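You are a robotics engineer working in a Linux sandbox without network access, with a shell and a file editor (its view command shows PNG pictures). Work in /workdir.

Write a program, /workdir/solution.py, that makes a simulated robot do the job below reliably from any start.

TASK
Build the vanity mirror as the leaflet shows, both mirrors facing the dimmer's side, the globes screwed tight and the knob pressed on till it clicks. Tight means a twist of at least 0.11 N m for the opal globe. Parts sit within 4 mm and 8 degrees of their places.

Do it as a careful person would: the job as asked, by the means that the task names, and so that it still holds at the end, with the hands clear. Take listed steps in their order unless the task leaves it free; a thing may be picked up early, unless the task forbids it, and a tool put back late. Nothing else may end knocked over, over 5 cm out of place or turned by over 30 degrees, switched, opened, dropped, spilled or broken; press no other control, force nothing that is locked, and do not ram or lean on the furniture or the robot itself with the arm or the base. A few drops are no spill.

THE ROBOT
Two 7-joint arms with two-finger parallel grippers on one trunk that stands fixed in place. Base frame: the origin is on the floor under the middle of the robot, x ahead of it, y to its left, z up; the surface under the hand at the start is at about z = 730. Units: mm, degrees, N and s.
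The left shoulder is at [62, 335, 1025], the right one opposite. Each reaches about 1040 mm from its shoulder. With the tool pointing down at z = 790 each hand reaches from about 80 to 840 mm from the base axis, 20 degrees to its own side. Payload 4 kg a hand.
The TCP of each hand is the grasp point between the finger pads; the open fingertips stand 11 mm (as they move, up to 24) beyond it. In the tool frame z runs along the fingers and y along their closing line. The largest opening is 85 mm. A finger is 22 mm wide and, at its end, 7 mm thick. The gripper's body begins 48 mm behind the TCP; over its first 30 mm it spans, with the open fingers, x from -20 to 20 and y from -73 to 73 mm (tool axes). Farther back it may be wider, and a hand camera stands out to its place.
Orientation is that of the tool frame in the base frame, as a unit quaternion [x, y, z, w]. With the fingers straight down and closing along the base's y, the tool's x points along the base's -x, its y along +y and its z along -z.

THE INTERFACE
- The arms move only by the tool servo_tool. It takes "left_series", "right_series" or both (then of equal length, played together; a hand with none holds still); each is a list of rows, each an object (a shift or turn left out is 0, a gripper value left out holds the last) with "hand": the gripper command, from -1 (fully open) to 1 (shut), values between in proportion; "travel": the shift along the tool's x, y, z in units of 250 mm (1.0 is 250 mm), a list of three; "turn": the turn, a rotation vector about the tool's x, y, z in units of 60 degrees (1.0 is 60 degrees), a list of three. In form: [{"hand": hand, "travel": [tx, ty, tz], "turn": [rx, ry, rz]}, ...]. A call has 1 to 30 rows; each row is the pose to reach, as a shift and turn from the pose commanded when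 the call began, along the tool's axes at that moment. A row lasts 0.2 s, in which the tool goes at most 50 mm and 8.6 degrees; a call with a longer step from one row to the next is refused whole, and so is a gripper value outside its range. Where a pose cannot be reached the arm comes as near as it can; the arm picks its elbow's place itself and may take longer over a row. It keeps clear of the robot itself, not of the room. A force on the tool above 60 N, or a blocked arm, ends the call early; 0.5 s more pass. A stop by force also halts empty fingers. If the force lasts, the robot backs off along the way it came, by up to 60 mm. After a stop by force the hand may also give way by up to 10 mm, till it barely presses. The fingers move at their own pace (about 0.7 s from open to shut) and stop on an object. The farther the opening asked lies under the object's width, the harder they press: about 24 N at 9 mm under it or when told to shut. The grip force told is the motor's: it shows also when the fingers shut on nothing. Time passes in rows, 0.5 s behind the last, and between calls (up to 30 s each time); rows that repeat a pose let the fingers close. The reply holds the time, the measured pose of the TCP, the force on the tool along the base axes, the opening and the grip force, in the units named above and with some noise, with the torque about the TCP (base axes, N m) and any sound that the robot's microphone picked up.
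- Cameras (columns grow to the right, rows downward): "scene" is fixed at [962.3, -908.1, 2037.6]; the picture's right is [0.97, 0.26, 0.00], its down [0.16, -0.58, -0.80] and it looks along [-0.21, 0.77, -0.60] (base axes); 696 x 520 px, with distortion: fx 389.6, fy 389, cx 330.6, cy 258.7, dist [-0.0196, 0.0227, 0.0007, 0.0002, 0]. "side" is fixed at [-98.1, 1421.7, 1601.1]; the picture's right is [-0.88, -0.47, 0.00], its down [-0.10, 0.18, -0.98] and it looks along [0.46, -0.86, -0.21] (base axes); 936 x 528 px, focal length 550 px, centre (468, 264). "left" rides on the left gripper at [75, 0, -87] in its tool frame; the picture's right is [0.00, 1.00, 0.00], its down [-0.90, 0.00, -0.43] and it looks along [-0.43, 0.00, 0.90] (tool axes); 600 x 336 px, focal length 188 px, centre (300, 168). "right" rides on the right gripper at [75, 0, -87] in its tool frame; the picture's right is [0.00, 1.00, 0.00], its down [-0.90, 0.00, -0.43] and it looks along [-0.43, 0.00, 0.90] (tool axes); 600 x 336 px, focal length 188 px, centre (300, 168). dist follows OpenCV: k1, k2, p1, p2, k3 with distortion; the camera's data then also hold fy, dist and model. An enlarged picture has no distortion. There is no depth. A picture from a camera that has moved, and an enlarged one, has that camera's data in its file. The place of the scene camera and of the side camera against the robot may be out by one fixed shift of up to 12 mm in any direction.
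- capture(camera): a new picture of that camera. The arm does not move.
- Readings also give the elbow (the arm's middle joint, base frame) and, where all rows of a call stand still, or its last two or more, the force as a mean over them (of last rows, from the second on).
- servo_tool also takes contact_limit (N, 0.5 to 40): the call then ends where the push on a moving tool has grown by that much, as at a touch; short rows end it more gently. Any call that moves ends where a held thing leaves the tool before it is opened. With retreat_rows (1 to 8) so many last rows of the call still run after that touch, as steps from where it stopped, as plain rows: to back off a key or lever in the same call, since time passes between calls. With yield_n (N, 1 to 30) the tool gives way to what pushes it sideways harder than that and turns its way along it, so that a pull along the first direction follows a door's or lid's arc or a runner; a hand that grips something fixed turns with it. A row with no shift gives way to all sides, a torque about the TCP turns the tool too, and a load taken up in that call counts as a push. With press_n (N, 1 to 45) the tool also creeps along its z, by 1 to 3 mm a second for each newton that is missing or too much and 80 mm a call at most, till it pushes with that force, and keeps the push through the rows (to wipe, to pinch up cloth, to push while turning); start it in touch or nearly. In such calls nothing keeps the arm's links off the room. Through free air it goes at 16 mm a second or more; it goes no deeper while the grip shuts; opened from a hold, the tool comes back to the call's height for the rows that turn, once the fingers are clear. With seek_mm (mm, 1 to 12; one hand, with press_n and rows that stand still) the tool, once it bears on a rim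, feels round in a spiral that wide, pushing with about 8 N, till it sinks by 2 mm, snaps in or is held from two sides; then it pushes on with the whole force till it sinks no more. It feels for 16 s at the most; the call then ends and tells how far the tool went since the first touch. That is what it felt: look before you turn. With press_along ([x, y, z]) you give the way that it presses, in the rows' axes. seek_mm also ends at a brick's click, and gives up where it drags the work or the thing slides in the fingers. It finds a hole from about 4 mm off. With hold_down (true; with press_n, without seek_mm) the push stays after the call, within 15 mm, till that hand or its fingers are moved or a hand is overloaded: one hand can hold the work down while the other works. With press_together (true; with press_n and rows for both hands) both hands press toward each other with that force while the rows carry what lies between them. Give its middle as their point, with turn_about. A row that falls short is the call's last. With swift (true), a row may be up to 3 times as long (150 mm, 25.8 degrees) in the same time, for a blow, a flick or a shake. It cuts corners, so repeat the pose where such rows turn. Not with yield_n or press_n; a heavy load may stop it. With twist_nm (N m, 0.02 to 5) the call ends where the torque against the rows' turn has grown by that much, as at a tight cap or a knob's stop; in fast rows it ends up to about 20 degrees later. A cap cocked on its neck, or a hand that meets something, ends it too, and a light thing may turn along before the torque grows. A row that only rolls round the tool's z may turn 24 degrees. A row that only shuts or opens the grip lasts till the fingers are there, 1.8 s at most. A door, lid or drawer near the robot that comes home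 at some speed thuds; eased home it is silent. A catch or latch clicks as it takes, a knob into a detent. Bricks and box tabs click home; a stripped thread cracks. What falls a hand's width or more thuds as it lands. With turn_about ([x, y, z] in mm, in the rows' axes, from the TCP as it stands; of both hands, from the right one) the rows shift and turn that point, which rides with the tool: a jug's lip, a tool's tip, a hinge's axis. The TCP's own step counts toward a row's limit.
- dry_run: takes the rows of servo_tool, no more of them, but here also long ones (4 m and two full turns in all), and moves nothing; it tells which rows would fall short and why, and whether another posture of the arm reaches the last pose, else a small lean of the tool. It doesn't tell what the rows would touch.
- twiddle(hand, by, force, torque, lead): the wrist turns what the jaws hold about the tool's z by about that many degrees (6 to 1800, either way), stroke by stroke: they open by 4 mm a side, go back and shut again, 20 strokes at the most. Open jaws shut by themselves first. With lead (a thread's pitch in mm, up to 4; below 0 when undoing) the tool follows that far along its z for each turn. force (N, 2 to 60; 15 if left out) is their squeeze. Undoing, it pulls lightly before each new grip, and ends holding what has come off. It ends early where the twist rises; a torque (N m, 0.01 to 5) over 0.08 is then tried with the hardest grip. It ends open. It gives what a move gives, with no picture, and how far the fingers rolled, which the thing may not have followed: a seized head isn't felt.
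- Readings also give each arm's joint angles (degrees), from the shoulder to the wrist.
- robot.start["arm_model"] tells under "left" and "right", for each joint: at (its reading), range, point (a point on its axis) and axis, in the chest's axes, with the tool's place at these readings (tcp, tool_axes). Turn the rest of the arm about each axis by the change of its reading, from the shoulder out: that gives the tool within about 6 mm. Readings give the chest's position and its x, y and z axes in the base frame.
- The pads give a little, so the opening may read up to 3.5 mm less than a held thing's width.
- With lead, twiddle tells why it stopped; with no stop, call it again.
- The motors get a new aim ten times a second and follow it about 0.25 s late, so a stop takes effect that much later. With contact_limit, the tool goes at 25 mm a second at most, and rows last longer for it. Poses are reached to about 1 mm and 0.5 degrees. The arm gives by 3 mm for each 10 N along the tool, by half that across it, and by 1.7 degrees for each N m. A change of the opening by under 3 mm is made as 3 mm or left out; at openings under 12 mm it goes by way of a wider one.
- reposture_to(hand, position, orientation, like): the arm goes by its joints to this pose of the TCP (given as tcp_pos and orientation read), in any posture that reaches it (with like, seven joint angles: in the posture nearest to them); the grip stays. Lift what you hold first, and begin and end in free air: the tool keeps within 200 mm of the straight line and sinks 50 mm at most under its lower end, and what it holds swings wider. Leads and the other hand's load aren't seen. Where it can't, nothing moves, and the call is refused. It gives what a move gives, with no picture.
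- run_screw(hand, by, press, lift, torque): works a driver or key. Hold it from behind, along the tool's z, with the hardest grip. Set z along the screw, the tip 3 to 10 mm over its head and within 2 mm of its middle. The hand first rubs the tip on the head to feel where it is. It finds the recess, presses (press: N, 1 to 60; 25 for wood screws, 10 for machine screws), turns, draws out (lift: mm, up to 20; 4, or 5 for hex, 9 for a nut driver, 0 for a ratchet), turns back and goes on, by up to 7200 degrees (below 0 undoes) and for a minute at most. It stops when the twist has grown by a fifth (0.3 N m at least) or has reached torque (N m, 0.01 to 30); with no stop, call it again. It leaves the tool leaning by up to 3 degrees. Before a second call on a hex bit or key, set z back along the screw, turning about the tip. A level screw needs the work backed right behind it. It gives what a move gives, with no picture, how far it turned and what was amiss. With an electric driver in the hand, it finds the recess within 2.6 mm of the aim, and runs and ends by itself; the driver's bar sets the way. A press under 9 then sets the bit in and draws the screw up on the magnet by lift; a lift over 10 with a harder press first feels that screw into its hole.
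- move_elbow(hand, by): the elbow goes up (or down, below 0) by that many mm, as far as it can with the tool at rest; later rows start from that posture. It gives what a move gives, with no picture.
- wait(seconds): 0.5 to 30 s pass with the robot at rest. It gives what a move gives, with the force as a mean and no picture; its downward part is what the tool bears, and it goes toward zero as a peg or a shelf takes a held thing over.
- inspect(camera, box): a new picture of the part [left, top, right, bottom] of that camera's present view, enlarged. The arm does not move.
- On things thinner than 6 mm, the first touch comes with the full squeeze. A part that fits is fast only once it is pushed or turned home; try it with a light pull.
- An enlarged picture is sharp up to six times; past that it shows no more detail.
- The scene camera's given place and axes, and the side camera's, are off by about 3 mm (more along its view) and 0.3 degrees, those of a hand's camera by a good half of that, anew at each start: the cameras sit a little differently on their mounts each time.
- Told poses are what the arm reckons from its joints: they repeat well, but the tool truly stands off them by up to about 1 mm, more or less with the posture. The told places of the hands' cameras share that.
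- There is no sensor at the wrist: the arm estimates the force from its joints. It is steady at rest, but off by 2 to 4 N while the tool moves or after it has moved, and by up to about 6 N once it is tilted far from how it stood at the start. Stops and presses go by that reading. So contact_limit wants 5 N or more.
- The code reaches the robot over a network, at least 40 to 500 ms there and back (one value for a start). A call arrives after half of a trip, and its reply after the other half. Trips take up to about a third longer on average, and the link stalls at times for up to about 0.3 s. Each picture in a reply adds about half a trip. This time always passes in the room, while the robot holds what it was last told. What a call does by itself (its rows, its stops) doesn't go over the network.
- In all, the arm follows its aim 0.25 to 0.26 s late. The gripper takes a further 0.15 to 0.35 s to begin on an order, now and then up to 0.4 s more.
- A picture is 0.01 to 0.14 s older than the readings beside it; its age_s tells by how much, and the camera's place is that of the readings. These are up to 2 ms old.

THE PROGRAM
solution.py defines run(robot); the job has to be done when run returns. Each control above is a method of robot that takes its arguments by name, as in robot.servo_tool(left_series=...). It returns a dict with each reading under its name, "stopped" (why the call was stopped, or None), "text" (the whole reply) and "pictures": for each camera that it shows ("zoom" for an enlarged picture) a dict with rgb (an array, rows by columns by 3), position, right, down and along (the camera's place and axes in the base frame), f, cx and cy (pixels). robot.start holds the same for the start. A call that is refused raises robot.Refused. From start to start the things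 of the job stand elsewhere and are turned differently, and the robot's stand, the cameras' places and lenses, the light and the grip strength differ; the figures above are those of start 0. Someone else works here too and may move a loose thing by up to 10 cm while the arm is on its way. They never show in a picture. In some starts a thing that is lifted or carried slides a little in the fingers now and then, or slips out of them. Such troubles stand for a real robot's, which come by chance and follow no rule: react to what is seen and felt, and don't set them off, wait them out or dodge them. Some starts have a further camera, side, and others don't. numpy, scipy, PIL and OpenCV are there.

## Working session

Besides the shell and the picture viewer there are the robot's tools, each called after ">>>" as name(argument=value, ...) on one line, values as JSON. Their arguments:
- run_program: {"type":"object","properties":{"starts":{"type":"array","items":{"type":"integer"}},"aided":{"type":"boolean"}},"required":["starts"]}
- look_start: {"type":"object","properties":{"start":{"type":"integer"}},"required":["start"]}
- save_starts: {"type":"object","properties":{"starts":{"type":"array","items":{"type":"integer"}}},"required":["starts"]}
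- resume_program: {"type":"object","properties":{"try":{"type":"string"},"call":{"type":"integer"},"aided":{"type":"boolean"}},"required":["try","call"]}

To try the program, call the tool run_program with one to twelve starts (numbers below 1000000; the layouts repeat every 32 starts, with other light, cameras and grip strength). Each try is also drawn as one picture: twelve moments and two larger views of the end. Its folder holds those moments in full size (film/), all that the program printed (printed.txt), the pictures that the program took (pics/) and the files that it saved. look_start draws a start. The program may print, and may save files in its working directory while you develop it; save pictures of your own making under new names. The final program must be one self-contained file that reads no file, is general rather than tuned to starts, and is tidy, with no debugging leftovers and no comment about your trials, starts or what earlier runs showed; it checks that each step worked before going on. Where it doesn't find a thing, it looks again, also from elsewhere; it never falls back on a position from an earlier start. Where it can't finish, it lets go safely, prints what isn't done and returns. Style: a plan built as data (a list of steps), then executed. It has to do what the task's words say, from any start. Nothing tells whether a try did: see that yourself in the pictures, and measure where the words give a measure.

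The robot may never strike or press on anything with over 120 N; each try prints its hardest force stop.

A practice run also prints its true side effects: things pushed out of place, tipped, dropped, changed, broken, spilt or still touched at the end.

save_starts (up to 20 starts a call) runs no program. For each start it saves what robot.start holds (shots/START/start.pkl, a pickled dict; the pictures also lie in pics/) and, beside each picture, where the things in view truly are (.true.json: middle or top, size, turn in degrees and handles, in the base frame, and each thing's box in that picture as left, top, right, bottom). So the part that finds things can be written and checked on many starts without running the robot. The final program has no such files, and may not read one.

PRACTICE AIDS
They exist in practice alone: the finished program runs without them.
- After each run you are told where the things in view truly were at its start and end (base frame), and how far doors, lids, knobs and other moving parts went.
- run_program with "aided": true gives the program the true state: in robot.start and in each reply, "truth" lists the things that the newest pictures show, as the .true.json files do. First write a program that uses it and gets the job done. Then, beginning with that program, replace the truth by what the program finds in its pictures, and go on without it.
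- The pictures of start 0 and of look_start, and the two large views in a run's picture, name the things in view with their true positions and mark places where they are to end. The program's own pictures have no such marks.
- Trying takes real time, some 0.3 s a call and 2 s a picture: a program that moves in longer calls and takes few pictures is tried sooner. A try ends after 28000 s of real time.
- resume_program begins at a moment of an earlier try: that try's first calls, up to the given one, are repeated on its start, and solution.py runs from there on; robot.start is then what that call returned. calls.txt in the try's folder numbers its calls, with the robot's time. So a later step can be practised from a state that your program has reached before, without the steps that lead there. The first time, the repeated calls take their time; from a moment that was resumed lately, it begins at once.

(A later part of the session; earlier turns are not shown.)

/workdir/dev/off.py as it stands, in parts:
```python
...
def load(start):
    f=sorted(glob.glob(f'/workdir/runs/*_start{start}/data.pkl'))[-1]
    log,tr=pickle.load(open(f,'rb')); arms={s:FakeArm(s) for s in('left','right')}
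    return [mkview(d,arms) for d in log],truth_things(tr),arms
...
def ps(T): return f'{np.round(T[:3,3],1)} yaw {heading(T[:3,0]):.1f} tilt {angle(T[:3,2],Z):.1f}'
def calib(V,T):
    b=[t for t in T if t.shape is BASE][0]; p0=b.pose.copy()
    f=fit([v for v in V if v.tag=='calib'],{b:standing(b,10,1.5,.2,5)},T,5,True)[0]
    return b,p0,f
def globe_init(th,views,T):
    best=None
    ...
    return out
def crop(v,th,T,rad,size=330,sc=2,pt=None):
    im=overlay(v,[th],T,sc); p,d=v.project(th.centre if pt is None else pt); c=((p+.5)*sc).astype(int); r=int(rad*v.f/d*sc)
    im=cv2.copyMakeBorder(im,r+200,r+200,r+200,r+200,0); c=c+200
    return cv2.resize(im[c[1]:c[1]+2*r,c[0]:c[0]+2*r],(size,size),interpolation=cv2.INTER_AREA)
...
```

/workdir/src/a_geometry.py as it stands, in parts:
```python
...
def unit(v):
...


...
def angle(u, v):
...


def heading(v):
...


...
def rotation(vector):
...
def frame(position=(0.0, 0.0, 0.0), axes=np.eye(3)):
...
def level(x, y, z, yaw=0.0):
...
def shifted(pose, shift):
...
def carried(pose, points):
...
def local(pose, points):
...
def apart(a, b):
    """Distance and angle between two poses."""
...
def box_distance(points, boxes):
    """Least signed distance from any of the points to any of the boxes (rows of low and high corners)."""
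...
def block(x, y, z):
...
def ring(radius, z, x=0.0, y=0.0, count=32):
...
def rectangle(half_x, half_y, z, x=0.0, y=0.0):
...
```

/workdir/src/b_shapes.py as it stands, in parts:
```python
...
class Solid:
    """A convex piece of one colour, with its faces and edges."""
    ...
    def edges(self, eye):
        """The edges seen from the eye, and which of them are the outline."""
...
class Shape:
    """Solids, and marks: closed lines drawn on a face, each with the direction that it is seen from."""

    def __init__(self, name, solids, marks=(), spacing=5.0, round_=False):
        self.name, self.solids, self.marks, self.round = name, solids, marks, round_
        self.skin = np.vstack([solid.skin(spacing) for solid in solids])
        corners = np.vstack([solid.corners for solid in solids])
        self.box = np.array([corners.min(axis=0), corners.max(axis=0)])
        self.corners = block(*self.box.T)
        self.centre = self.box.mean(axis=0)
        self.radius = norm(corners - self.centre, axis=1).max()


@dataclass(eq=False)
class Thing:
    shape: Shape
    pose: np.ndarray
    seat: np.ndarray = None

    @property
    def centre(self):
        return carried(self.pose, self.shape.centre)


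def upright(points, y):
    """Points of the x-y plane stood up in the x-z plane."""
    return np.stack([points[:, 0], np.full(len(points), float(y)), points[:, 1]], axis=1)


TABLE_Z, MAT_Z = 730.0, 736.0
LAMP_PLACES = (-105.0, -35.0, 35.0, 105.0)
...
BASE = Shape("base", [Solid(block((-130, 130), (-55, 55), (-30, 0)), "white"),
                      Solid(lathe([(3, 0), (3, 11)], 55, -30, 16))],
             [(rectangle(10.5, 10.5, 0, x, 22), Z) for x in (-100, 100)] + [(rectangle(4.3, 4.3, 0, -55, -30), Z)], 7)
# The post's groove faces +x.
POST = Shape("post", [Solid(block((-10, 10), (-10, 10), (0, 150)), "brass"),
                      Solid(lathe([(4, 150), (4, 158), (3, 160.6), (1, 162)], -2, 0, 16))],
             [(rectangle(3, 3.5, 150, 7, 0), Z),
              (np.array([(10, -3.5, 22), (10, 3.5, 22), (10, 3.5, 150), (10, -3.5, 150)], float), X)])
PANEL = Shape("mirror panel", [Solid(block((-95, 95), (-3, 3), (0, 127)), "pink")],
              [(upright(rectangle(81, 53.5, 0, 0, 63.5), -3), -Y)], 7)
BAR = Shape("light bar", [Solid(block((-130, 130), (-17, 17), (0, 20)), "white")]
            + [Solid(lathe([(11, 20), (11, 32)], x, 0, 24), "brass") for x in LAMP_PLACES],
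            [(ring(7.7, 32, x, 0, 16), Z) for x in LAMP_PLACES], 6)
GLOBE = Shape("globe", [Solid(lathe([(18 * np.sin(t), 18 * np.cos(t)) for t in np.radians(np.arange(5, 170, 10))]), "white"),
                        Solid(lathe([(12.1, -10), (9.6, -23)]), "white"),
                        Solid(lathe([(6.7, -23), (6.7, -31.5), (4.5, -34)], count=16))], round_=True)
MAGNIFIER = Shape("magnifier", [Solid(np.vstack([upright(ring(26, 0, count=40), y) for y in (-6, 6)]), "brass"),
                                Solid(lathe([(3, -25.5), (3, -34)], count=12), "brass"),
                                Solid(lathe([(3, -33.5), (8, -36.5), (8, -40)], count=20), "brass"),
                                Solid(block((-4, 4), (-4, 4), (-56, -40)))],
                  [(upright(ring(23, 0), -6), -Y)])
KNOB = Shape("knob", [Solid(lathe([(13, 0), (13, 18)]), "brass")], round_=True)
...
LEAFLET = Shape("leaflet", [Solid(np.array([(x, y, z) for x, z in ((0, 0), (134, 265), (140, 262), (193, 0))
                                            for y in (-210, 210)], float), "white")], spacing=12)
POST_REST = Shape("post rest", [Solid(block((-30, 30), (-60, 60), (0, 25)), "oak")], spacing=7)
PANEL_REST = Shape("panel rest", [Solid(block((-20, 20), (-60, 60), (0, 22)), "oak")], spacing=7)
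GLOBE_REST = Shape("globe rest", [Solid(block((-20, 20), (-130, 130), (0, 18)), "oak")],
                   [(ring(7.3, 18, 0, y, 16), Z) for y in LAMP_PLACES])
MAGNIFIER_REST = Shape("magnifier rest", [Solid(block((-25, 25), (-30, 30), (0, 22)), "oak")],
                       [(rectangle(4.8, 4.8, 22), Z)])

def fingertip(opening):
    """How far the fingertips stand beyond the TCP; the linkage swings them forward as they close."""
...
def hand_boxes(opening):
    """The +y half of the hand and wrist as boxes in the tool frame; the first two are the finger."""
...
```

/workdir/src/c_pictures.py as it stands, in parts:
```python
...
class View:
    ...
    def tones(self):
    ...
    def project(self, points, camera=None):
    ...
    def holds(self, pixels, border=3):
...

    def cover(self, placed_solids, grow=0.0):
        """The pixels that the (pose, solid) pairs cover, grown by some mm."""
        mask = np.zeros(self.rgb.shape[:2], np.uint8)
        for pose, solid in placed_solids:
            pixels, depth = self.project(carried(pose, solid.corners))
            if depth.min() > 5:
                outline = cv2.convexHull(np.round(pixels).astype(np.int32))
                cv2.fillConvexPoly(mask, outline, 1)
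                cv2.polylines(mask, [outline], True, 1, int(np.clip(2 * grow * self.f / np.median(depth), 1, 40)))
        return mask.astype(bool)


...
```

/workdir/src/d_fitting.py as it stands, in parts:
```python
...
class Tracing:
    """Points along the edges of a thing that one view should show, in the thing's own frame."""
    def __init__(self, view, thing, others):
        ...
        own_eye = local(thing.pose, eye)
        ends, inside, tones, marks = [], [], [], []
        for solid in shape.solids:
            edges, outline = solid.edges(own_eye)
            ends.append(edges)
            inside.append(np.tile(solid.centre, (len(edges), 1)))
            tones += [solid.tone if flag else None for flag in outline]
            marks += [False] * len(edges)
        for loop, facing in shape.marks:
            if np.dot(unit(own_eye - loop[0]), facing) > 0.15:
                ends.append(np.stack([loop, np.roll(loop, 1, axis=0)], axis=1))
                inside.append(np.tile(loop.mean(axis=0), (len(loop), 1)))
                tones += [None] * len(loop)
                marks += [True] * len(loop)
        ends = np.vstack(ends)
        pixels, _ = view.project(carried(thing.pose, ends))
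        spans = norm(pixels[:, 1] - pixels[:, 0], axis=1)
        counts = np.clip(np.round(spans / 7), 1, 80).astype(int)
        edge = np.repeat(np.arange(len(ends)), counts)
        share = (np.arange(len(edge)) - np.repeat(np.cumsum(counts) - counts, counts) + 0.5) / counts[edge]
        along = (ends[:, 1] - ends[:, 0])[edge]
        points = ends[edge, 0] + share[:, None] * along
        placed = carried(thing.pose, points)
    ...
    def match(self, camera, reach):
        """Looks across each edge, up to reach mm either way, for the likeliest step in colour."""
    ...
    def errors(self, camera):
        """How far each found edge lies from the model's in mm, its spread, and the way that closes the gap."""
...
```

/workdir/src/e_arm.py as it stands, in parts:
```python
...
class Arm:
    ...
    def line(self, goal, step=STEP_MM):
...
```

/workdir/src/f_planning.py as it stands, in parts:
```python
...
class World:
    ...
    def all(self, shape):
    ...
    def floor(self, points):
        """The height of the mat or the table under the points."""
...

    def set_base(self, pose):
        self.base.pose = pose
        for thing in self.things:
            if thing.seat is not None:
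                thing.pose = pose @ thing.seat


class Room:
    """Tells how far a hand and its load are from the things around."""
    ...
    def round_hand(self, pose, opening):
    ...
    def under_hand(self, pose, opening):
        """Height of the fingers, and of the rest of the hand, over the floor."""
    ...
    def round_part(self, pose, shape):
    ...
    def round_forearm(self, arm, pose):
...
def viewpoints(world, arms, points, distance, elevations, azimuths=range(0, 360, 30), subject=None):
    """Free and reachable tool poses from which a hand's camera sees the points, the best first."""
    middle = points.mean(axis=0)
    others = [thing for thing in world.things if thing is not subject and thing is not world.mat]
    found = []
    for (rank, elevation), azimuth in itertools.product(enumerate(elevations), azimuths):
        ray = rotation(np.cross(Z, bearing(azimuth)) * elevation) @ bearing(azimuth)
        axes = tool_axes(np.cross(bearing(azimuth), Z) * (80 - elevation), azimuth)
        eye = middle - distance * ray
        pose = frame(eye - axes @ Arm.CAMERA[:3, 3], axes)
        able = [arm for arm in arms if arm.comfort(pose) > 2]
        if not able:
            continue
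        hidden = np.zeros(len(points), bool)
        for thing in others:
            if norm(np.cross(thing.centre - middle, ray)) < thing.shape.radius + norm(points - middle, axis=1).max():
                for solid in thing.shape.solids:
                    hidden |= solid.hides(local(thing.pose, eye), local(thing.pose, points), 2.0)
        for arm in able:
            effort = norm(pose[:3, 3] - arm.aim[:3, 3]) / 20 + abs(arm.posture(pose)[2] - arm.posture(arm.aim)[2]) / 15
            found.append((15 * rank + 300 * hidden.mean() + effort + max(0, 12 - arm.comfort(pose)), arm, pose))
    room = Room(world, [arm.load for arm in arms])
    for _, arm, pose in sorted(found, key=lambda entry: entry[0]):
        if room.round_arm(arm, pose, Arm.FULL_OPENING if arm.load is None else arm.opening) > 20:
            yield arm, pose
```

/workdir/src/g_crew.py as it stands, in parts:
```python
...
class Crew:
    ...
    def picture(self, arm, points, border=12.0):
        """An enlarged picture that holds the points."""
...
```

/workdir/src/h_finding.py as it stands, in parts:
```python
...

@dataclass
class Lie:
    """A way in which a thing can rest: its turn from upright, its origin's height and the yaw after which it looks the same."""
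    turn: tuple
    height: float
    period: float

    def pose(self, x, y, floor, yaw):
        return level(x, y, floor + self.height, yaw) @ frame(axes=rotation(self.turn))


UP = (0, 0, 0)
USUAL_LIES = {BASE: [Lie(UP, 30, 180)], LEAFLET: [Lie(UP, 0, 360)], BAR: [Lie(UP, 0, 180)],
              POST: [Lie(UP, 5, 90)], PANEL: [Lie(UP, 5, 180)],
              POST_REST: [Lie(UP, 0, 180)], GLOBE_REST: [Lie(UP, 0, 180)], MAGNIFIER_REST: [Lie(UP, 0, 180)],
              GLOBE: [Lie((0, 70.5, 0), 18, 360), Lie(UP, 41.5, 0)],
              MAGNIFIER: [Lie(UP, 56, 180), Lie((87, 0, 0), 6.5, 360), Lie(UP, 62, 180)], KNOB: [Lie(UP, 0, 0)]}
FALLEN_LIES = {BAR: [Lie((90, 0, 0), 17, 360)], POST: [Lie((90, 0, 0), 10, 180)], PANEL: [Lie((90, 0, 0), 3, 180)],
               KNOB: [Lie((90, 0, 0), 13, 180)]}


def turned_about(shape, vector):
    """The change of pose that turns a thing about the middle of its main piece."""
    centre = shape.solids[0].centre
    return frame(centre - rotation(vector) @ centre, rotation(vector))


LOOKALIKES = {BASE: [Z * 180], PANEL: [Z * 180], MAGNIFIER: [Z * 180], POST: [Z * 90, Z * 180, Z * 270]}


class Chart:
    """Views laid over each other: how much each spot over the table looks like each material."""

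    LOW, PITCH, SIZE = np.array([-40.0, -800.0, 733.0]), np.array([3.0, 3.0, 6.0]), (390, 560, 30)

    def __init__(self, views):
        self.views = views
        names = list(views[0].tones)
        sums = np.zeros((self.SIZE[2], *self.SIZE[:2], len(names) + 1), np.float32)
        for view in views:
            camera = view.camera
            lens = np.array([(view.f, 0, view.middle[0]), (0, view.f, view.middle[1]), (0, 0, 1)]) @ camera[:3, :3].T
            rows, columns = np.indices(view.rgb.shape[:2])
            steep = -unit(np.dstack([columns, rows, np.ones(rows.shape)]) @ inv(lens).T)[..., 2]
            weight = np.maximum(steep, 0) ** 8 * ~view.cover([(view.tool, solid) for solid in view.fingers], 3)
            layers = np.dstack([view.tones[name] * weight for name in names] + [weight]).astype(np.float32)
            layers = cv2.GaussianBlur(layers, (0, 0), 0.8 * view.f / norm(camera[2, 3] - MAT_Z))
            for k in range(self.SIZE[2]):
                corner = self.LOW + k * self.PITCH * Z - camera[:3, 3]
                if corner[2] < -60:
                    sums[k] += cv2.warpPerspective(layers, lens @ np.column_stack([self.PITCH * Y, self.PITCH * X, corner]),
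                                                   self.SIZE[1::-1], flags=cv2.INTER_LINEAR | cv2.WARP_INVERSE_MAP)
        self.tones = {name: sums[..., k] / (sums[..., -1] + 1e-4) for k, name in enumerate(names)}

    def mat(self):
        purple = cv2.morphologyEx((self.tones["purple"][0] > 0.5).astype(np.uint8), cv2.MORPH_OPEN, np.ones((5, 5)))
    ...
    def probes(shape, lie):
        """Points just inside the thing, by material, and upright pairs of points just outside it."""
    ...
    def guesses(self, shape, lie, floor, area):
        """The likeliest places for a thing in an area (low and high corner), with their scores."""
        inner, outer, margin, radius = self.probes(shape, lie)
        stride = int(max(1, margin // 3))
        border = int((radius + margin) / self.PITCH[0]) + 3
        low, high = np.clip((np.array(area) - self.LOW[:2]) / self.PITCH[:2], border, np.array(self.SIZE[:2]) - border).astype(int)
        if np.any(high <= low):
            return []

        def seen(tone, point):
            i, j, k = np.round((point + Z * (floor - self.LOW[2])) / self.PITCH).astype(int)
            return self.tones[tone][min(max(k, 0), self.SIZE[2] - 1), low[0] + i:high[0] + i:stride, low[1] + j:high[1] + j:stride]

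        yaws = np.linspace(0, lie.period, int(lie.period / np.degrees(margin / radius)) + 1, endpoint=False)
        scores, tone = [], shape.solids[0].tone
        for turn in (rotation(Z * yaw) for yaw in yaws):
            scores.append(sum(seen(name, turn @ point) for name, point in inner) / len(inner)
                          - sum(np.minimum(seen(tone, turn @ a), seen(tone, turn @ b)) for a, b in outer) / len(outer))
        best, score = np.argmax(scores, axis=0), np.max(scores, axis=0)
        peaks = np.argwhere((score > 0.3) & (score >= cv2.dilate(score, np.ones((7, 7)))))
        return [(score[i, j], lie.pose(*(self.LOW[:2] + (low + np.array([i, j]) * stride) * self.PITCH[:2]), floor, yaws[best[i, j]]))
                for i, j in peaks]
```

```bash
cd /workdir && python - <<'E'
s=open('src/b_shapes.py').read()
s=s.replace('''    """Solids, and marks: closed lines drawn on a face, each with the direction that it is seen from."""

    def __init__(self, name, solids, marks=(), spacing=5.0, round_=False):
        self.name, self.solids, self.marks, self.round = name, solids, marks, round_
''','''    """Solids, the main one first, and marks: lines drawn on a face, each with the direction that it is seen from."""

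    def __init__(self, name, solids, marks=(), spacing=5.0):
        self.name, self.solids, self.marks = name, solids, marks
''')
s=s.replace(', round_=True)',')')
s=s.replace('''class Thing:
    shape: Shape''','''class Thing:
    """seat is its pose in the base's frame, once it is built in."""
    shape: Shape''')
s=s.replace('''def upright(points, y):''','''def closed(points):
    return np.vstack([points, points[:1]])


def upright(points, y):''')
s=s.replace('''[(rectangle(10.5, 10.5, 0, x, 22), Z) for x in (-100, 100)] + [(rectangle(4.3, 4.3, 0, -55, -30), Z)], 7)''',
'''[(closed(rectangle(half, half, 0, x, y)), Z)
              for half, x, y in ((10.5, -100, 22), (10.5, 100, 22), (4.3, -55, -30))], 7)''')
s=s.replace('''[(rectangle(3, 3.5, 150, 7, 0), Z),
              (np.array([(10, -3.5, 22), (10, 3.5, 22), (10, 3.5, 150), (10, -3.5, 150)], float), X)])''',
'''[(np.array([(10, -3.5, 150), (4, -3.5, 150), (4, 3.5, 150), (10, 3.5, 150)], float), Z),
              (np.array([(10, -3.5, 150), (10, -3.5, 22), (10, 3.5, 22), (10, 3.5, 150)], float), X)])''')
s=s.replace("[(upright(rectangle(81, 53.5, 0, 0, 63.5), -3), -Y)]","[(closed(upright(rectangle(81, 53.5, 0, 0, 63.5), -3)), -Y)]")
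s=s.replace("[(ring(7.7, 32, x, 0, 16), Z)","[(closed(ring(7.7, 32, x, 0, 16)), Z)")
s=s.replace("[(upright(ring(23, 0), -6), -Y)]","[(closed(upright(ring(23, 0), -6)), -Y)]")
s=s.replace("[(ring(7.3, 18, 0, y, 16), Z)","[(closed(ring(7.3, 18, 0, y, 16)), Z)")
s=s.replace("[(rectangle(4.8, 4.8, 22), Z)]","[(closed(rectangle(4.8, 4.8, 22)), Z)]")
s=s.replace('''POST_REST = Shape(''','''LEAFLET_FOOT = Shape("leaflet's foot", [Solid(np.array([(x, y, z) for x, z in ((0, 0), (30, 0), (45, 89), (60, 89))
                                                        for y in (-210, 210)], float), "white")], spacing=100)
POST_REST = Shape(''')
open('src/b_shapes.py','w').write(s)

s=open('src/d_fitting.py').read()
s=s.replace('''        for loop, facing in shape.marks:
            if np.dot(unit(own_eye - loop[0]), facing) > 0.15:
                ends.append(np.stack([loop, np.roll(loop, 1, axis=0)], axis=1))
                inside.append(np.tile(loop.mean(axis=0), (len(loop), 1)))
                tones += [None] * len(loop)
                marks += [True] * len(loop)
''','''        for line, facing in shape.marks:
            if np.dot(unit(own_eye - line[0]), facing) > 0.2:
                ends.append(np.stack([line[:-1], line[1:]], axis=1))
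                inside.append(np.tile(line.mean(axis=0), (len(line) - 1, 1)))
                tones += [None] * (len(line) - 1)
                marks += [True] * (len(line) - 1)
''')
i=s.index('@dataclass\nclass Fit')
s=s[:i]+'''@dataclass
class Fit:
    """How well a model lies on the pictures; all but seen (mm of edge) are shares."""
    seen: float = 0.0
    edges: float = 0.0
    colour: float = 0.0
    marks: float = 0.0

    @property
    def quality(self):
        return self.edges * (0.6 + 0.4 * self.colour) * min(self.seen / 50, 1.0)


@dataclass
class Freedom:
    """How far things that move as one may be off: three shifts and three turns about the pivot, along the axes."""
    things: list
    spreads: tuple
    axes: np.ndarray
    pivot: np.ndarray


def standing(things, shift=8.0, lift=3.0, tilt=1.0, turn=8.0):
    return Freedom(things, (shift, shift, lift, tilt, tilt, turn), np.eye(3), things[0].centre)


def motion(change, axes, pivot):
    """A shift and a turn about the pivot, both given along the axes."""
    turn = rotation(axes @ change[3:])
    return frame(pivot + axes @ change[:3] - turn @ pivot, turn)


def fit(views, freedoms, others=(), reach=6.0, calibrate=False):
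    """Moves things until their edges lie on those in the views, and returns a Fit for each freedom.

    The others may hide edges. With calibrate, the cameras' seats on the hands are fitted too.
    """
    groups = {thing: k for k, freedom in enumerate(freedoms) for thing in freedom.things}
    arms = list({view.arm: None for view in views}) if calibrate else []
    stations = {view: next(k for k, first in enumerate(views) if apart(first.tool, view.tool)[0] < 1) for view in views}
    spreads = np.concatenate([freedom.spreads for freedom in freedoms] + [(2, 2, 2.5, 0.2, 0.2, 0.2)] * len(arms)
                             + [(0.5, 0.5, 0.5)] * len(views))
    state = np.zeros(len(spreads))
    first_arm, first_view = 6 * len(freedoms), 6 * (len(freedoms) + len(arms))
    poses, mounts = {thing: thing.pose for thing in groups}, [arm.mount for arm in arms]
    screens = [*groups, *(other for other in others if other not in groups)]

    def camera(view):
        return shifted(view.camera, state[first_view + 3 * stations[view]:][:3])

    def slopes_of(tracing, way):
        view, group = tracing.view, groups[tracing.thing]
        points, axes = carried(tracing.thing.pose, tracing.points), freedoms[group].axes
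        slopes = np.zeros((len(points), len(state)))
        lever = np.radians(np.cross(points - freedoms[group].pivot - axes @ state[6 * group:][:3], way))
        slopes[:, 6 * group:][:, :6] = np.hstack([way @ axes, lever @ axes])
        slopes[:, first_view + 3 * stations[view]:][:, :3] = -way
        if calibrate:
            lever, axes = np.radians(np.cross(points - view.camera[:3, 3], way)), view.tool[:3, :3]
            slopes[:, first_arm + 6 * arms.index(view.arm):][:, :6] = -np.hstack([way @ axes, lever @ axes])
        return slopes

    for span in [reach * 0.6 ** k for k in range(8) if reach * 0.6 ** k > 1.5] + [1.5, 1.2]:
        tracings = [Tracing(view, thing, screens) for view in views for thing in groups if view.shows(thing)]
        tracings = [tracing for tracing in tracings if len(tracing.points) > 3]
        for anew in (True, False, True, False):
            normal, pull = np.diag(1 / spreads ** 2), -state / spreads ** 2
            for tracing in tracings:
                if anew:
                    tracing.match(camera(tracing.view), span)
                error, spread, way = tracing.errors(camera(tracing.view))
                weight = tracing.strength * np.minimum(tracing.length / 6, 1) / spread ** 2
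                weight /= 1 + (error / np.maximum(spread * 1.2, span * (0.35 if anew else 0.25))) ** 2
                slopes = slopes_of(tracing, way)
                normal += slopes.T @ (slopes * weight[:, None])
                pull += slopes.T @ (weight * error)
            state += np.linalg.solve(normal, pull)
            for thing, k in groups.items():
                thing.pose = motion(state[6 * k:][:6], freedoms[k].axes, freedoms[k].pivot) @ poses[thing]
            for k, arm in enumerate(arms):
                arm.mount = motion(state[first_arm + 6 * k:][:6], np.eye(3), Arm.CAMERA[:3, 3]) @ mounts[k]
    return [judge([(tracing, camera(tracing.view)) for tracing in tracings if tracing.thing in freedom.things])
            for freedom in freedoms]


def judge(tracings):
    if not tracings:
        return Fit()
    rows = []
    for tracing, camera in tracings:
        tracing.match(camera, 1.5)
        error, spread, _ = tracing.errors(camera)
        rows.append(np.column_stack([tracing.length, tracing.strength * np.exp(-0.5 * (error / (2 * spread)) ** 2),
                                     tracing.within * (1 - 0.7 * tracing.beyond), np.not_equal(tracing.tone, None),
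                                     tracing.mark]))
    length, support, colour, toned, mark = np.vstack(rows).T
    weight = length * (1 + toned)
    return Fit(length.sum(), np.sum(support * weight) / weight.sum(),
               np.sum(colour * length * toned) / max(np.sum(length * toned), 1e-6),
               (np.sum(support * length * mark) + 2.5) / (np.sum(length * mark) + 5.0))


def best_fit(views, thing, poses, freedom, others, reach):
    """Fits a thing from each of the poses and keeps the result whose edges and marks agree best."""
    results = []
    for pose in poses:
        thing.pose = pose
        results.append((fit(views, [freedom()], others, reach)[0], thing.pose))
    result, thing.pose = max(results, key=lambda entry: entry[0].quality + 0.5 * entry[0].marks)
    return result
'''
open('src/d_fitting.py','w').write(s)

s=open('src/c_pictures.py').read()
s=s.replace('''    def cover(self''','''    def shows(self, thing):
        """Whether some of the thing may be in the picture."""
        pixel, depth = self.project(thing.centre)
        return self.holds(pixel, -2 * self.f * thing.shape.radius / max(depth - thing.shape.radius, 1.0))

    def cover(self''')
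open('src/c_pictures.py','w').write(s)

s=open('src/f_planning.py').read()
s=s.replace('''    def set_base(self, pose):
        self.base.pose = pose
        for thing in self.things:
            if thing.seat is not None:
                thing.pose = pose @ thing.seat
''','''    def assembly(self):
        return [self.base] + [thing for thing in self.things if thing.seat is not None]

    def set_base(self, pose):
        self.base.pose = pose
        for thing in self.assembly()[1:]:
            thing.pose = pose @ thing.seat

    def takes_up(self, thing):
        """Whether something known stands where the middle of this thing is."""
        middle = carried(thing.pose, thing.shape.solids[0].centre)[None]
        return any(box_distance(local(other.pose, middle), other.shape.box[None]) < 0.3 * np.ptp(thing.shape.box, axis=0).min()
                   for other in self.things)
''')
s=s.replace("if thing is not subject and thing is not world.mat]","if thing is not subject]")
open('src/f_planning.py','w').write(s)

s=open('src/h_finding.py').read()
a=s.index('def turned_about'); b=s.index('class Chart')
s=s[:a]+'''LOOKALIKES = {BASE: (0, 180), PANEL: (0, 180), MAGNIFIER: (0, 180), POST: (0, 90, 180, 270)}
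WORK_AREA = np.array([(120.0, -620.0), (900.0, 720.0)])


def lookalikes(thing):
    """The poses in which a thing has the same outline as now."""
    poses = [thing.pose @ level(0, 0, 0, yaw) for yaw in LOOKALIKES.get(thing.shape, (0,))]
    if thing.shape is KNOB:
        poses.append(thing.pose @ frame(Z * 18, rotation(X * 180)))
    return poses


'''+s[b:]
s=s.replace("KNOB: [Lie((90, 0, 0), 13, 180)]}\n\n\n","KNOB: [Lie((90, 0, 0), 13, 180)]}\n")
s=s.replace('''        self.tones = {name: sums[..., k] / (sums[..., -1] + 1e-4) for k, name in enumerate(names)}
''','''        self.tones = {name: sums[..., k] / (sums[..., -1] + 1e-4) for k, name in enumerate(names)}
        self.tones["unseen"] = 1e-4 / (sums[..., -1] + 1e-4)
''')
s=s.replace('''                          - sum(np.minimum(seen(tone, turn @ a), seen(tone, turn @ b)) for a, b in outer) / len(outer))''',
'''                          - sum(np.minimum(seen(tone, turn @ a), seen(tone, turn @ b)) + seen("unseen", turn @ a)
                                for a, b in outer) / len(outer))''')
s=s.replace("self.probes(shape, lie)\n","self.probes(LEAFLET_FOOT if shape is LEAFLET else shape, lie)\n")
s=s.replace("(score > 0.3)","(score > 0.2)")
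s+='''
    def find(self, world, shape, lies, count, area=WORK_AREA, floor=MAT_Z):
        """Adds up to so many things of a shape to the world: the guesses whose edges are in the pictures."""
        guesses = sorted((guess for lie in lies for guess in self.guesses(shape, lie, floor, area)), key=lambda guess: -guess[0])
        free = ((score, Thing(shape, pose)) for score, pose in guesses if not world.takes_up(Thing(shape, pose)))
        rated = []
        for score, thing in itertools.islice(free, 2 * count + 5):
            views = [view for view in self.views if view.holds(view.project(thing.centre * (1, 1, 0) + MAT_Z * Z)[0], -30)]
            views = sorted(views, key=lambda view: angle(view.camera[:3, 3] - thing.centre, Z))[:3]
            tilt = 0.3 if shape not in HANDLING else 3.0
            rated.append((fit(views, [standing([thing], 6, 3, tilt)], world.things, 7)[0].quality + 0.5 * score, thing))
        found = []
        for rating, thing in sorted(rated, key=lambda entry: -entry[0]):
            if len(found) < count and rating > 0.65 and not world.takes_up(thing):
                world.things.append(thing)
                found.append(thing)
        return found
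'''
open('src/h_finding.py','w').write(s)

s=open('dev/off.py').read()
a=s.index('def calib'); b=s.index('def crop')
s=s[:a]+'''def calib(V,T):
    b=[t for t in T if t.shape is BASE][0]; p0=b.pose.copy()
    f=fit([v for v in V if v.tag=='calib'],[standing([b],10,1.5,.2,5)],T,5,True)[0]
    return b,p0,f
'''+s[b:]
open('dev/off.py','w').write(s)
E
cat > src/i_grasping.py <<'E'


# ---------------------------------------------------------------- grasps and places

STAND_OFF = 70.0


class Handling:
    """The ways to hold a part: tool poses in its frame, each with a penalty.

    The pads meet at the point, closing along one of the closings, with the tool turned about that
    line by one of the tilts. A spot is where the point lies on the pad: off its middle, back from its tip.
    """

    def __init__(self, shape, width, point, closings, tilts, spots, yaws=(0,)):
        self.width, self.opening, self.point = width, width + 15.0, np.array(point, float)
        self.symmetries = np.array([level(0, 0, 0, yaw) for yaw in yaws])
        grasps, penalties = [], []
        for closing, sign, tilt, (aside, back) in itertools.product(closings, (1, -1), {*tilts, *(-np.array(tilts))}, spots):
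            across = sign * unit(closing)
            along = rotation(across * tilt) @ unit(across * across[2] - Z)
            axes = np.column_stack([np.cross(across, along), across, along])
            for offset in {aside, -aside}:
                grasp = frame(self.point - axes @ (offset, 0, fingertip(width) - back), axes)
                if box_distance(np.abs(local(grasp, shape.skin) * Y) + local(grasp, shape.skin) * (1, 0, 1), hand_boxes(width)[1:]) > 3:
                    grasps.append(grasp)
                    penalties.append(0.08 * abs(tilt) + 0.6 * (spots[0][1] - back) + 0.4 * aside + 25 * abs(across[2]))
        self.grasps, self.penalties = np.array(grasps), np.array(penalties)


ALL_ROUND = range(0, 360, 15)
HANDLING = {
    POST: Handling(POST, 20.0, (0, 0, 128), (X, Y), (0, 15, 30, 45, 60), ((0, 22), (7, 5))),
    PANEL: Handling(PANEL, 6.0, (0, 0, 114), (Y,), (0, 15, 30), ((0, 16),)),
    BAR: Handling(BAR, 34.0, (0, 0, 10), (Y,), (0, 15, 30, 45), ((0, 7), (6, 5)), (0, 180)),
    GLOBE: Handling(GLOBE, 36.0, (0, 0, 0), (Y, Y + 0.45 * Z, Y - 0.45 * Z), (0, 20, 35, 50, 70), ((0, 13), (0, 9)), ALL_ROUND),
    MAGNIFIER: Handling(MAGNIFIER, 52.0, (0, 0, 0), (X,), (0, 10, 17, 25, 35, 45, 60), ((0, 16), (8, 3))),
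    KNOB: Handling(KNOB, 26.0, (0, 0, 10), (Y,), (0, 10, 17, 25, 35, 45), ((0, 7), (4, 5), (8, 3)), ALL_ROUND),
}
NESTS = {
    POST: (POST_REST, 20.0, [level(0, y, 5, yaw) for y in (-35, 35) for yaw in range(0, 360, 90)]),
    PANEL: (PANEL_REST, 17.0, [level(0, 0, 5, yaw) for yaw in (90, 270)]),
    GLOBE: (GLOBE_REST, 11.0, [level(0, y, 41) for y in LAMP_PLACES]),
    MAGNIFIER: (MAGNIFIER_REST, 16.0, [level(0, 0, 62, yaw) for yaw in range(0, 360, 90)]),
}


@dataclass(eq=False)
class Place:
    """Where a part can be: its pose on the host (or in the room), and how far it is lowered into it."""
    host: Thing
    offset: np.ndarray
    depth: float = 0.0

    @property
    def pose(self):
        return self.offset if self.host is None else self.host.pose @ self.offset


def backed(tools, distance):
    return tools @ frame(-Z * distance)


def levelled(thing):
    """The pose of a thing that is round about its z, turned about it so that its y is level."""
    if len(HANDLING[thing.shape].symmetries) < 3:
        return thing.pose
    up = thing.pose[2, :3]
    return thing.pose @ level(0, 0, 0, heading(-up) if angle(up, Z) > 3 else -heading(thing.pose[:3, 0]))


class Access:
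    """What it costs an arm to hold a part at a place with each of the grasps, and to let go of it there."""

    def __init__(self, room, arm, handling, place, grasps):
        self.room, self.arm, self.handling, self.rise = room, arm, handling, place.depth + 12
        self.tools = place.pose @ handling.symmetries @ grasps[:, None]
        raised = frame(Z * self.rise) @ self.tools
        comfort = np.min([arm.comfort(poses) for poses in (self.tools, backed(self.tools, STAND_OFF), raised)], axis=0)
        corners = block((-11, 11), np.array([-1, 1]) * (handling.opening / 2 + 7), (fingertip(handling.width),))
        tips = corners @ self.tools[..., :3, :3].swapaxes(-1, -2) + self.tools[..., None, :3, 3]
        height = (tips[..., 2] - room.world.floor(tips)).min(axis=-1)
        lean = angle(self.tools[..., :3, 2], -Z)
        self.bounds = np.where((comfort > 0) & (height > 1.5) & (lean < 80),
                               0.6 * np.maximum(14 - comfort, 0) + 0.002 * lean ** 2 + 2 * np.maximum(3 - height, 0), np.inf)
        self.known = {}

    def gap(self, tool):
        room, opening = self.room, self.handling.opening
        gaps = [room.round_hand(tool, opening)]
        if gaps[0] > 1.5:
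            gaps += [room.under_hand(tool, opening)[1] - 3, room.round_forearm(self.arm, tool) - 5,
                     room.round_hand(shifted(tool, Z * self.rise), self.handling.width),
                     *(room.round_hand(backed(tool, share * STAND_OFF), opening) for share in (0.4, 1.0))]
        return min(gaps)

    def best(self, index):
        """The least cost with one of the grasps, and the tool's pose for it."""
        if index not in self.known:
            best = (np.inf, None)
            for k in np.argsort(self.bounds[index]):
                if self.bounds[index, k] >= best[0]:
                    break
                gap = self.gap(self.tools[index, k])
                cost = self.bounds[index, k] + 1.5 * max(10 - gap, 0)
                if gap > 1.5 and cost < best[0]:
                    best = (cost, self.tools[index, k])
            self.known[index] = best
        return self.known[index]


@dataclass
class Transfer:
    cost: float = np.inf
    arm: Arm = None
    grasp: np.ndarray = None
    tool: np.ndarray = None
    place: Place = None


class Planner:
    """Chooses hand and grasp for taking a part to a place, by way of a stop where one grasp cannot do it."""

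    def __init__(self, world, arms, part):
        self.world, self.arms, self.part = world, arms, part
        self.room, self.handling, self.accesses = Room(world, [part]), HANDLING[part.shape], {}

    def access(self, arm, place):
        if (arm, place) not in self.accesses:
            self.accesses[arm, place] = Access(self.room, arm, self.handling, place, self.handling.grasps)
        return self.accesses[arm, place]

    def direct(self, source, place, limit=np.inf):
        best = Transfer(limit)
        for arm in self.arms:
            ends = self.access(arm, source), self.access(arm, place)
            bounds = self.handling.penalties + sum(end.bounds.min(axis=1) for end in ends)
            for index in np.argsort(bounds):
                if bounds[index] >= best.cost:
                    break
                cost, tool = ends[0].best(index)
                cost += self.handling.penalties[index] + (ends[1].best(index)[0] if cost < best.cost else 0)
                if cost < best.cost:
                    best = Transfer(cost, arm, self.handling.grasps[index], tool, place)
        return best

    def stops(self):
        """Places to put the part down for a while, each with a penalty: its rest, and free spots on the mat."""
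        shape, world = self.part.shape, self.world
        rest, depth, offsets = NESTS.get(shape, (None, 0.0, []))
        for host, offset in itertools.product(world.all(rest), offsets):
            if not Room(world, [self.part, host]).round_part(host.pose @ offset, shape) < 5:
                yield 0.0, Place(host, offset, depth)
        lies = {PANEL: [], MAGNIFIER: USUAL_LIES[MAGNIFIER][1:2], POST: [Lie(UP, 0, 360)]}.get(shape, USUAL_LIES[shape][:1])
        spots = carried(world.mat.pose, block(range(-120, 121, 40), range(-400, 401, 40), (0,)))
        spots = sorted(spots, key=lambda spot: norm(spot[:2] - (430, 0)))
        for lie in lies:
            used = []
            for spot in spots:
                poses = [lie.pose(*spot, yaw) for yaw in range(0, max(lie.period, 1), 45)]
                poses = [shifted(pose, (spot - carried(pose, shape.centre)) * (1, 1, 0)) for pose in poses]
                poses = [pose for pose in poses if world.floor(carried(pose, shape.corners)).min() == MAT_Z
                         and self.room.round_part(pose, shape) > 30]
                if poses and len(used) < 4 and all(norm(spot - other) > 90 for other in used):
                    used.append(spot)
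                    yield from ((3.0 if shape in (BAR, KNOB) else 10.0, Place(None, pose)) for pose in poses)

    def plan(self, place):
        """The next transfer on the part's way to the place."""
        source = Place(None, levelled(self.part), 20.0)
        best = self.direct(source, place)
        total = best.cost
        for penalty, stop in self.stops() if total > 30 else ():
            first = self.direct(source, stop, total - penalty - 20)
            if first.arm:
                second = self.direct(stop, place, total - penalty - 20 - first.cost)
                if second.arm:
                    best, total = first, first.cost + second.cost + penalty + 20
        return best
E
export PYTHONPATH=$PYTHONPATH:/workdir/dev; cat > /tmp/t1.py <<'E'
from off import *
for sh,h in HANDLING.items(): print(sh.name,len(h.grasps))
for s in map(int,sys.argv[1:]):
    V,T,A=load(s); vs=[v for v in V if v.tag=='survey']
    t0=time.time(); C=Chart(vs); W=World(); W.mat=C.mat()
    for sh,n in ((BASE,1),(LEAFLET,1),(BAR,1),(POST,2),(PANEL,1),(POST_REST,1),(GLOBE_REST,1),(MAGNIFIER_REST,1),(GLOBE,4),(MAGNIFIER,1),(KNOB,1)):
        t0=time.time(); F=C.find(W,sh,USUAL_LIES[sh],n)
        tr=[t for t in T if t.shape is sh]
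        print(s,sh.name,f'{time.time()-t0:.1f}s',[ round(min([norm(f.centre-t.raw['centre']) for t in tr]+[999]),1) for f in F], ps(F[0].pose) if sh is LEAFLET and F else '')
E
python /tmp/t1.py 1 2 7 8
```

```text
post 72
mirror panel 6
light bar 31
globe 108
magnifier 78
knob 110
1 base 0.5s [np.float64(3.6)] 
1 leaflet 0.5s [999] [744.6 132.6 730.2] yaw -0.5 tilt 1.0
1 light bar 1.0s [np.float64(0.4)] 
1 post 0.3s [np.float64(0.4), np.float64(4.5)] 
1 mirror panel 0.9s [np.float64(2.8)] 
1 post rest 0.2s [np.float64(3.3)] 
1 globe rest 0.5s [np.float64(220.3)] 
1 magnifier rest 0.3s [np.float64(1.0)] 
1 globe 0.7s [np.float64(4.4), np.float64(1.6), np.float64(2.6), np.float64(6.6)] 
1 magnifier 0.6s [np.float64(4.2)] 
1 knob 0.2s [np.float64(1.8)] 
2 base 0.5s [np.float64(1.5)] 
2 leaflet 0.6s [] 
2 light bar 0.8s [np.float64(3.4)] 
2 post 0.4s [np.float64(1.7), np.float64(1.8)] 
2 mirror panel 0.8s [np.float64(14.1)] 
2 post rest 0.2s [999] 
2 globe rest 0.5s [np.float64(1.8)] 
2 magnifier rest 0.2s [np.float64(0.6)] 
2 globe 0.6s [np.float64(7.4), np.float64(1.2), np.float64(6.8), np.float64(8.5)] 
2 magnifier 0.7s [np.float64(2.7)] 
2 knob 0.2s [np.float64(2.5)] 
7 base 0.5s [np.float64(3.8)] 
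7 leaflet 0.5s [np.float64(9.6)] [644.1  33.8 736.3] yaw 0.0 tilt 0.6
7 light bar 0.8s [np.float64(4.1)] 
7 post 0.3s [np.float64(2.0), np.float64(2.7)] 
7 mirror panel 0.9s [np.float64(5.9)] 
7 post rest 0.3s [np.float64(1.8)] 
7 globe rest 0.6s [np.float64(3.0)] 
7 magnifier rest 0.3s [np.float64(3.3)] 
7 globe 0.6s [np.float64(5.5), np.float64(3.7), np.float64(4.8), np.float64(5.9)] 
7 magnifier 0.7s [np.float64(3.6)] 
7 knob 0.0s [np.float64(3.1)] 
8 base 0.5s [np.float64(4.3)] 
8 leaflet 0.6s [999] [642.5  65.6 733.8] yaw 0.4 tilt 0.9
8 light bar 0.9s [np.float64(2.7)] 
8 post 0.3s [np.float64(4.9), np.float64(1.9)] 
8 mirror panel 0.8s [np.float64(4.2)] 
8 post rest 0.2s [np.float64(3.5)] 
8 globe rest 0.5s [np.float64(2.0)] 
8 magnifier rest 0.2s [np.float64(2.3)] 
8 globe 0.6s [np.float64(1.2), np.float64(3.0), np.float64(1.4), np.float64(3.5)] 
8 magnifier 0.7s [] 
8 knob 0.1s [np.float64(0.5)] 
```

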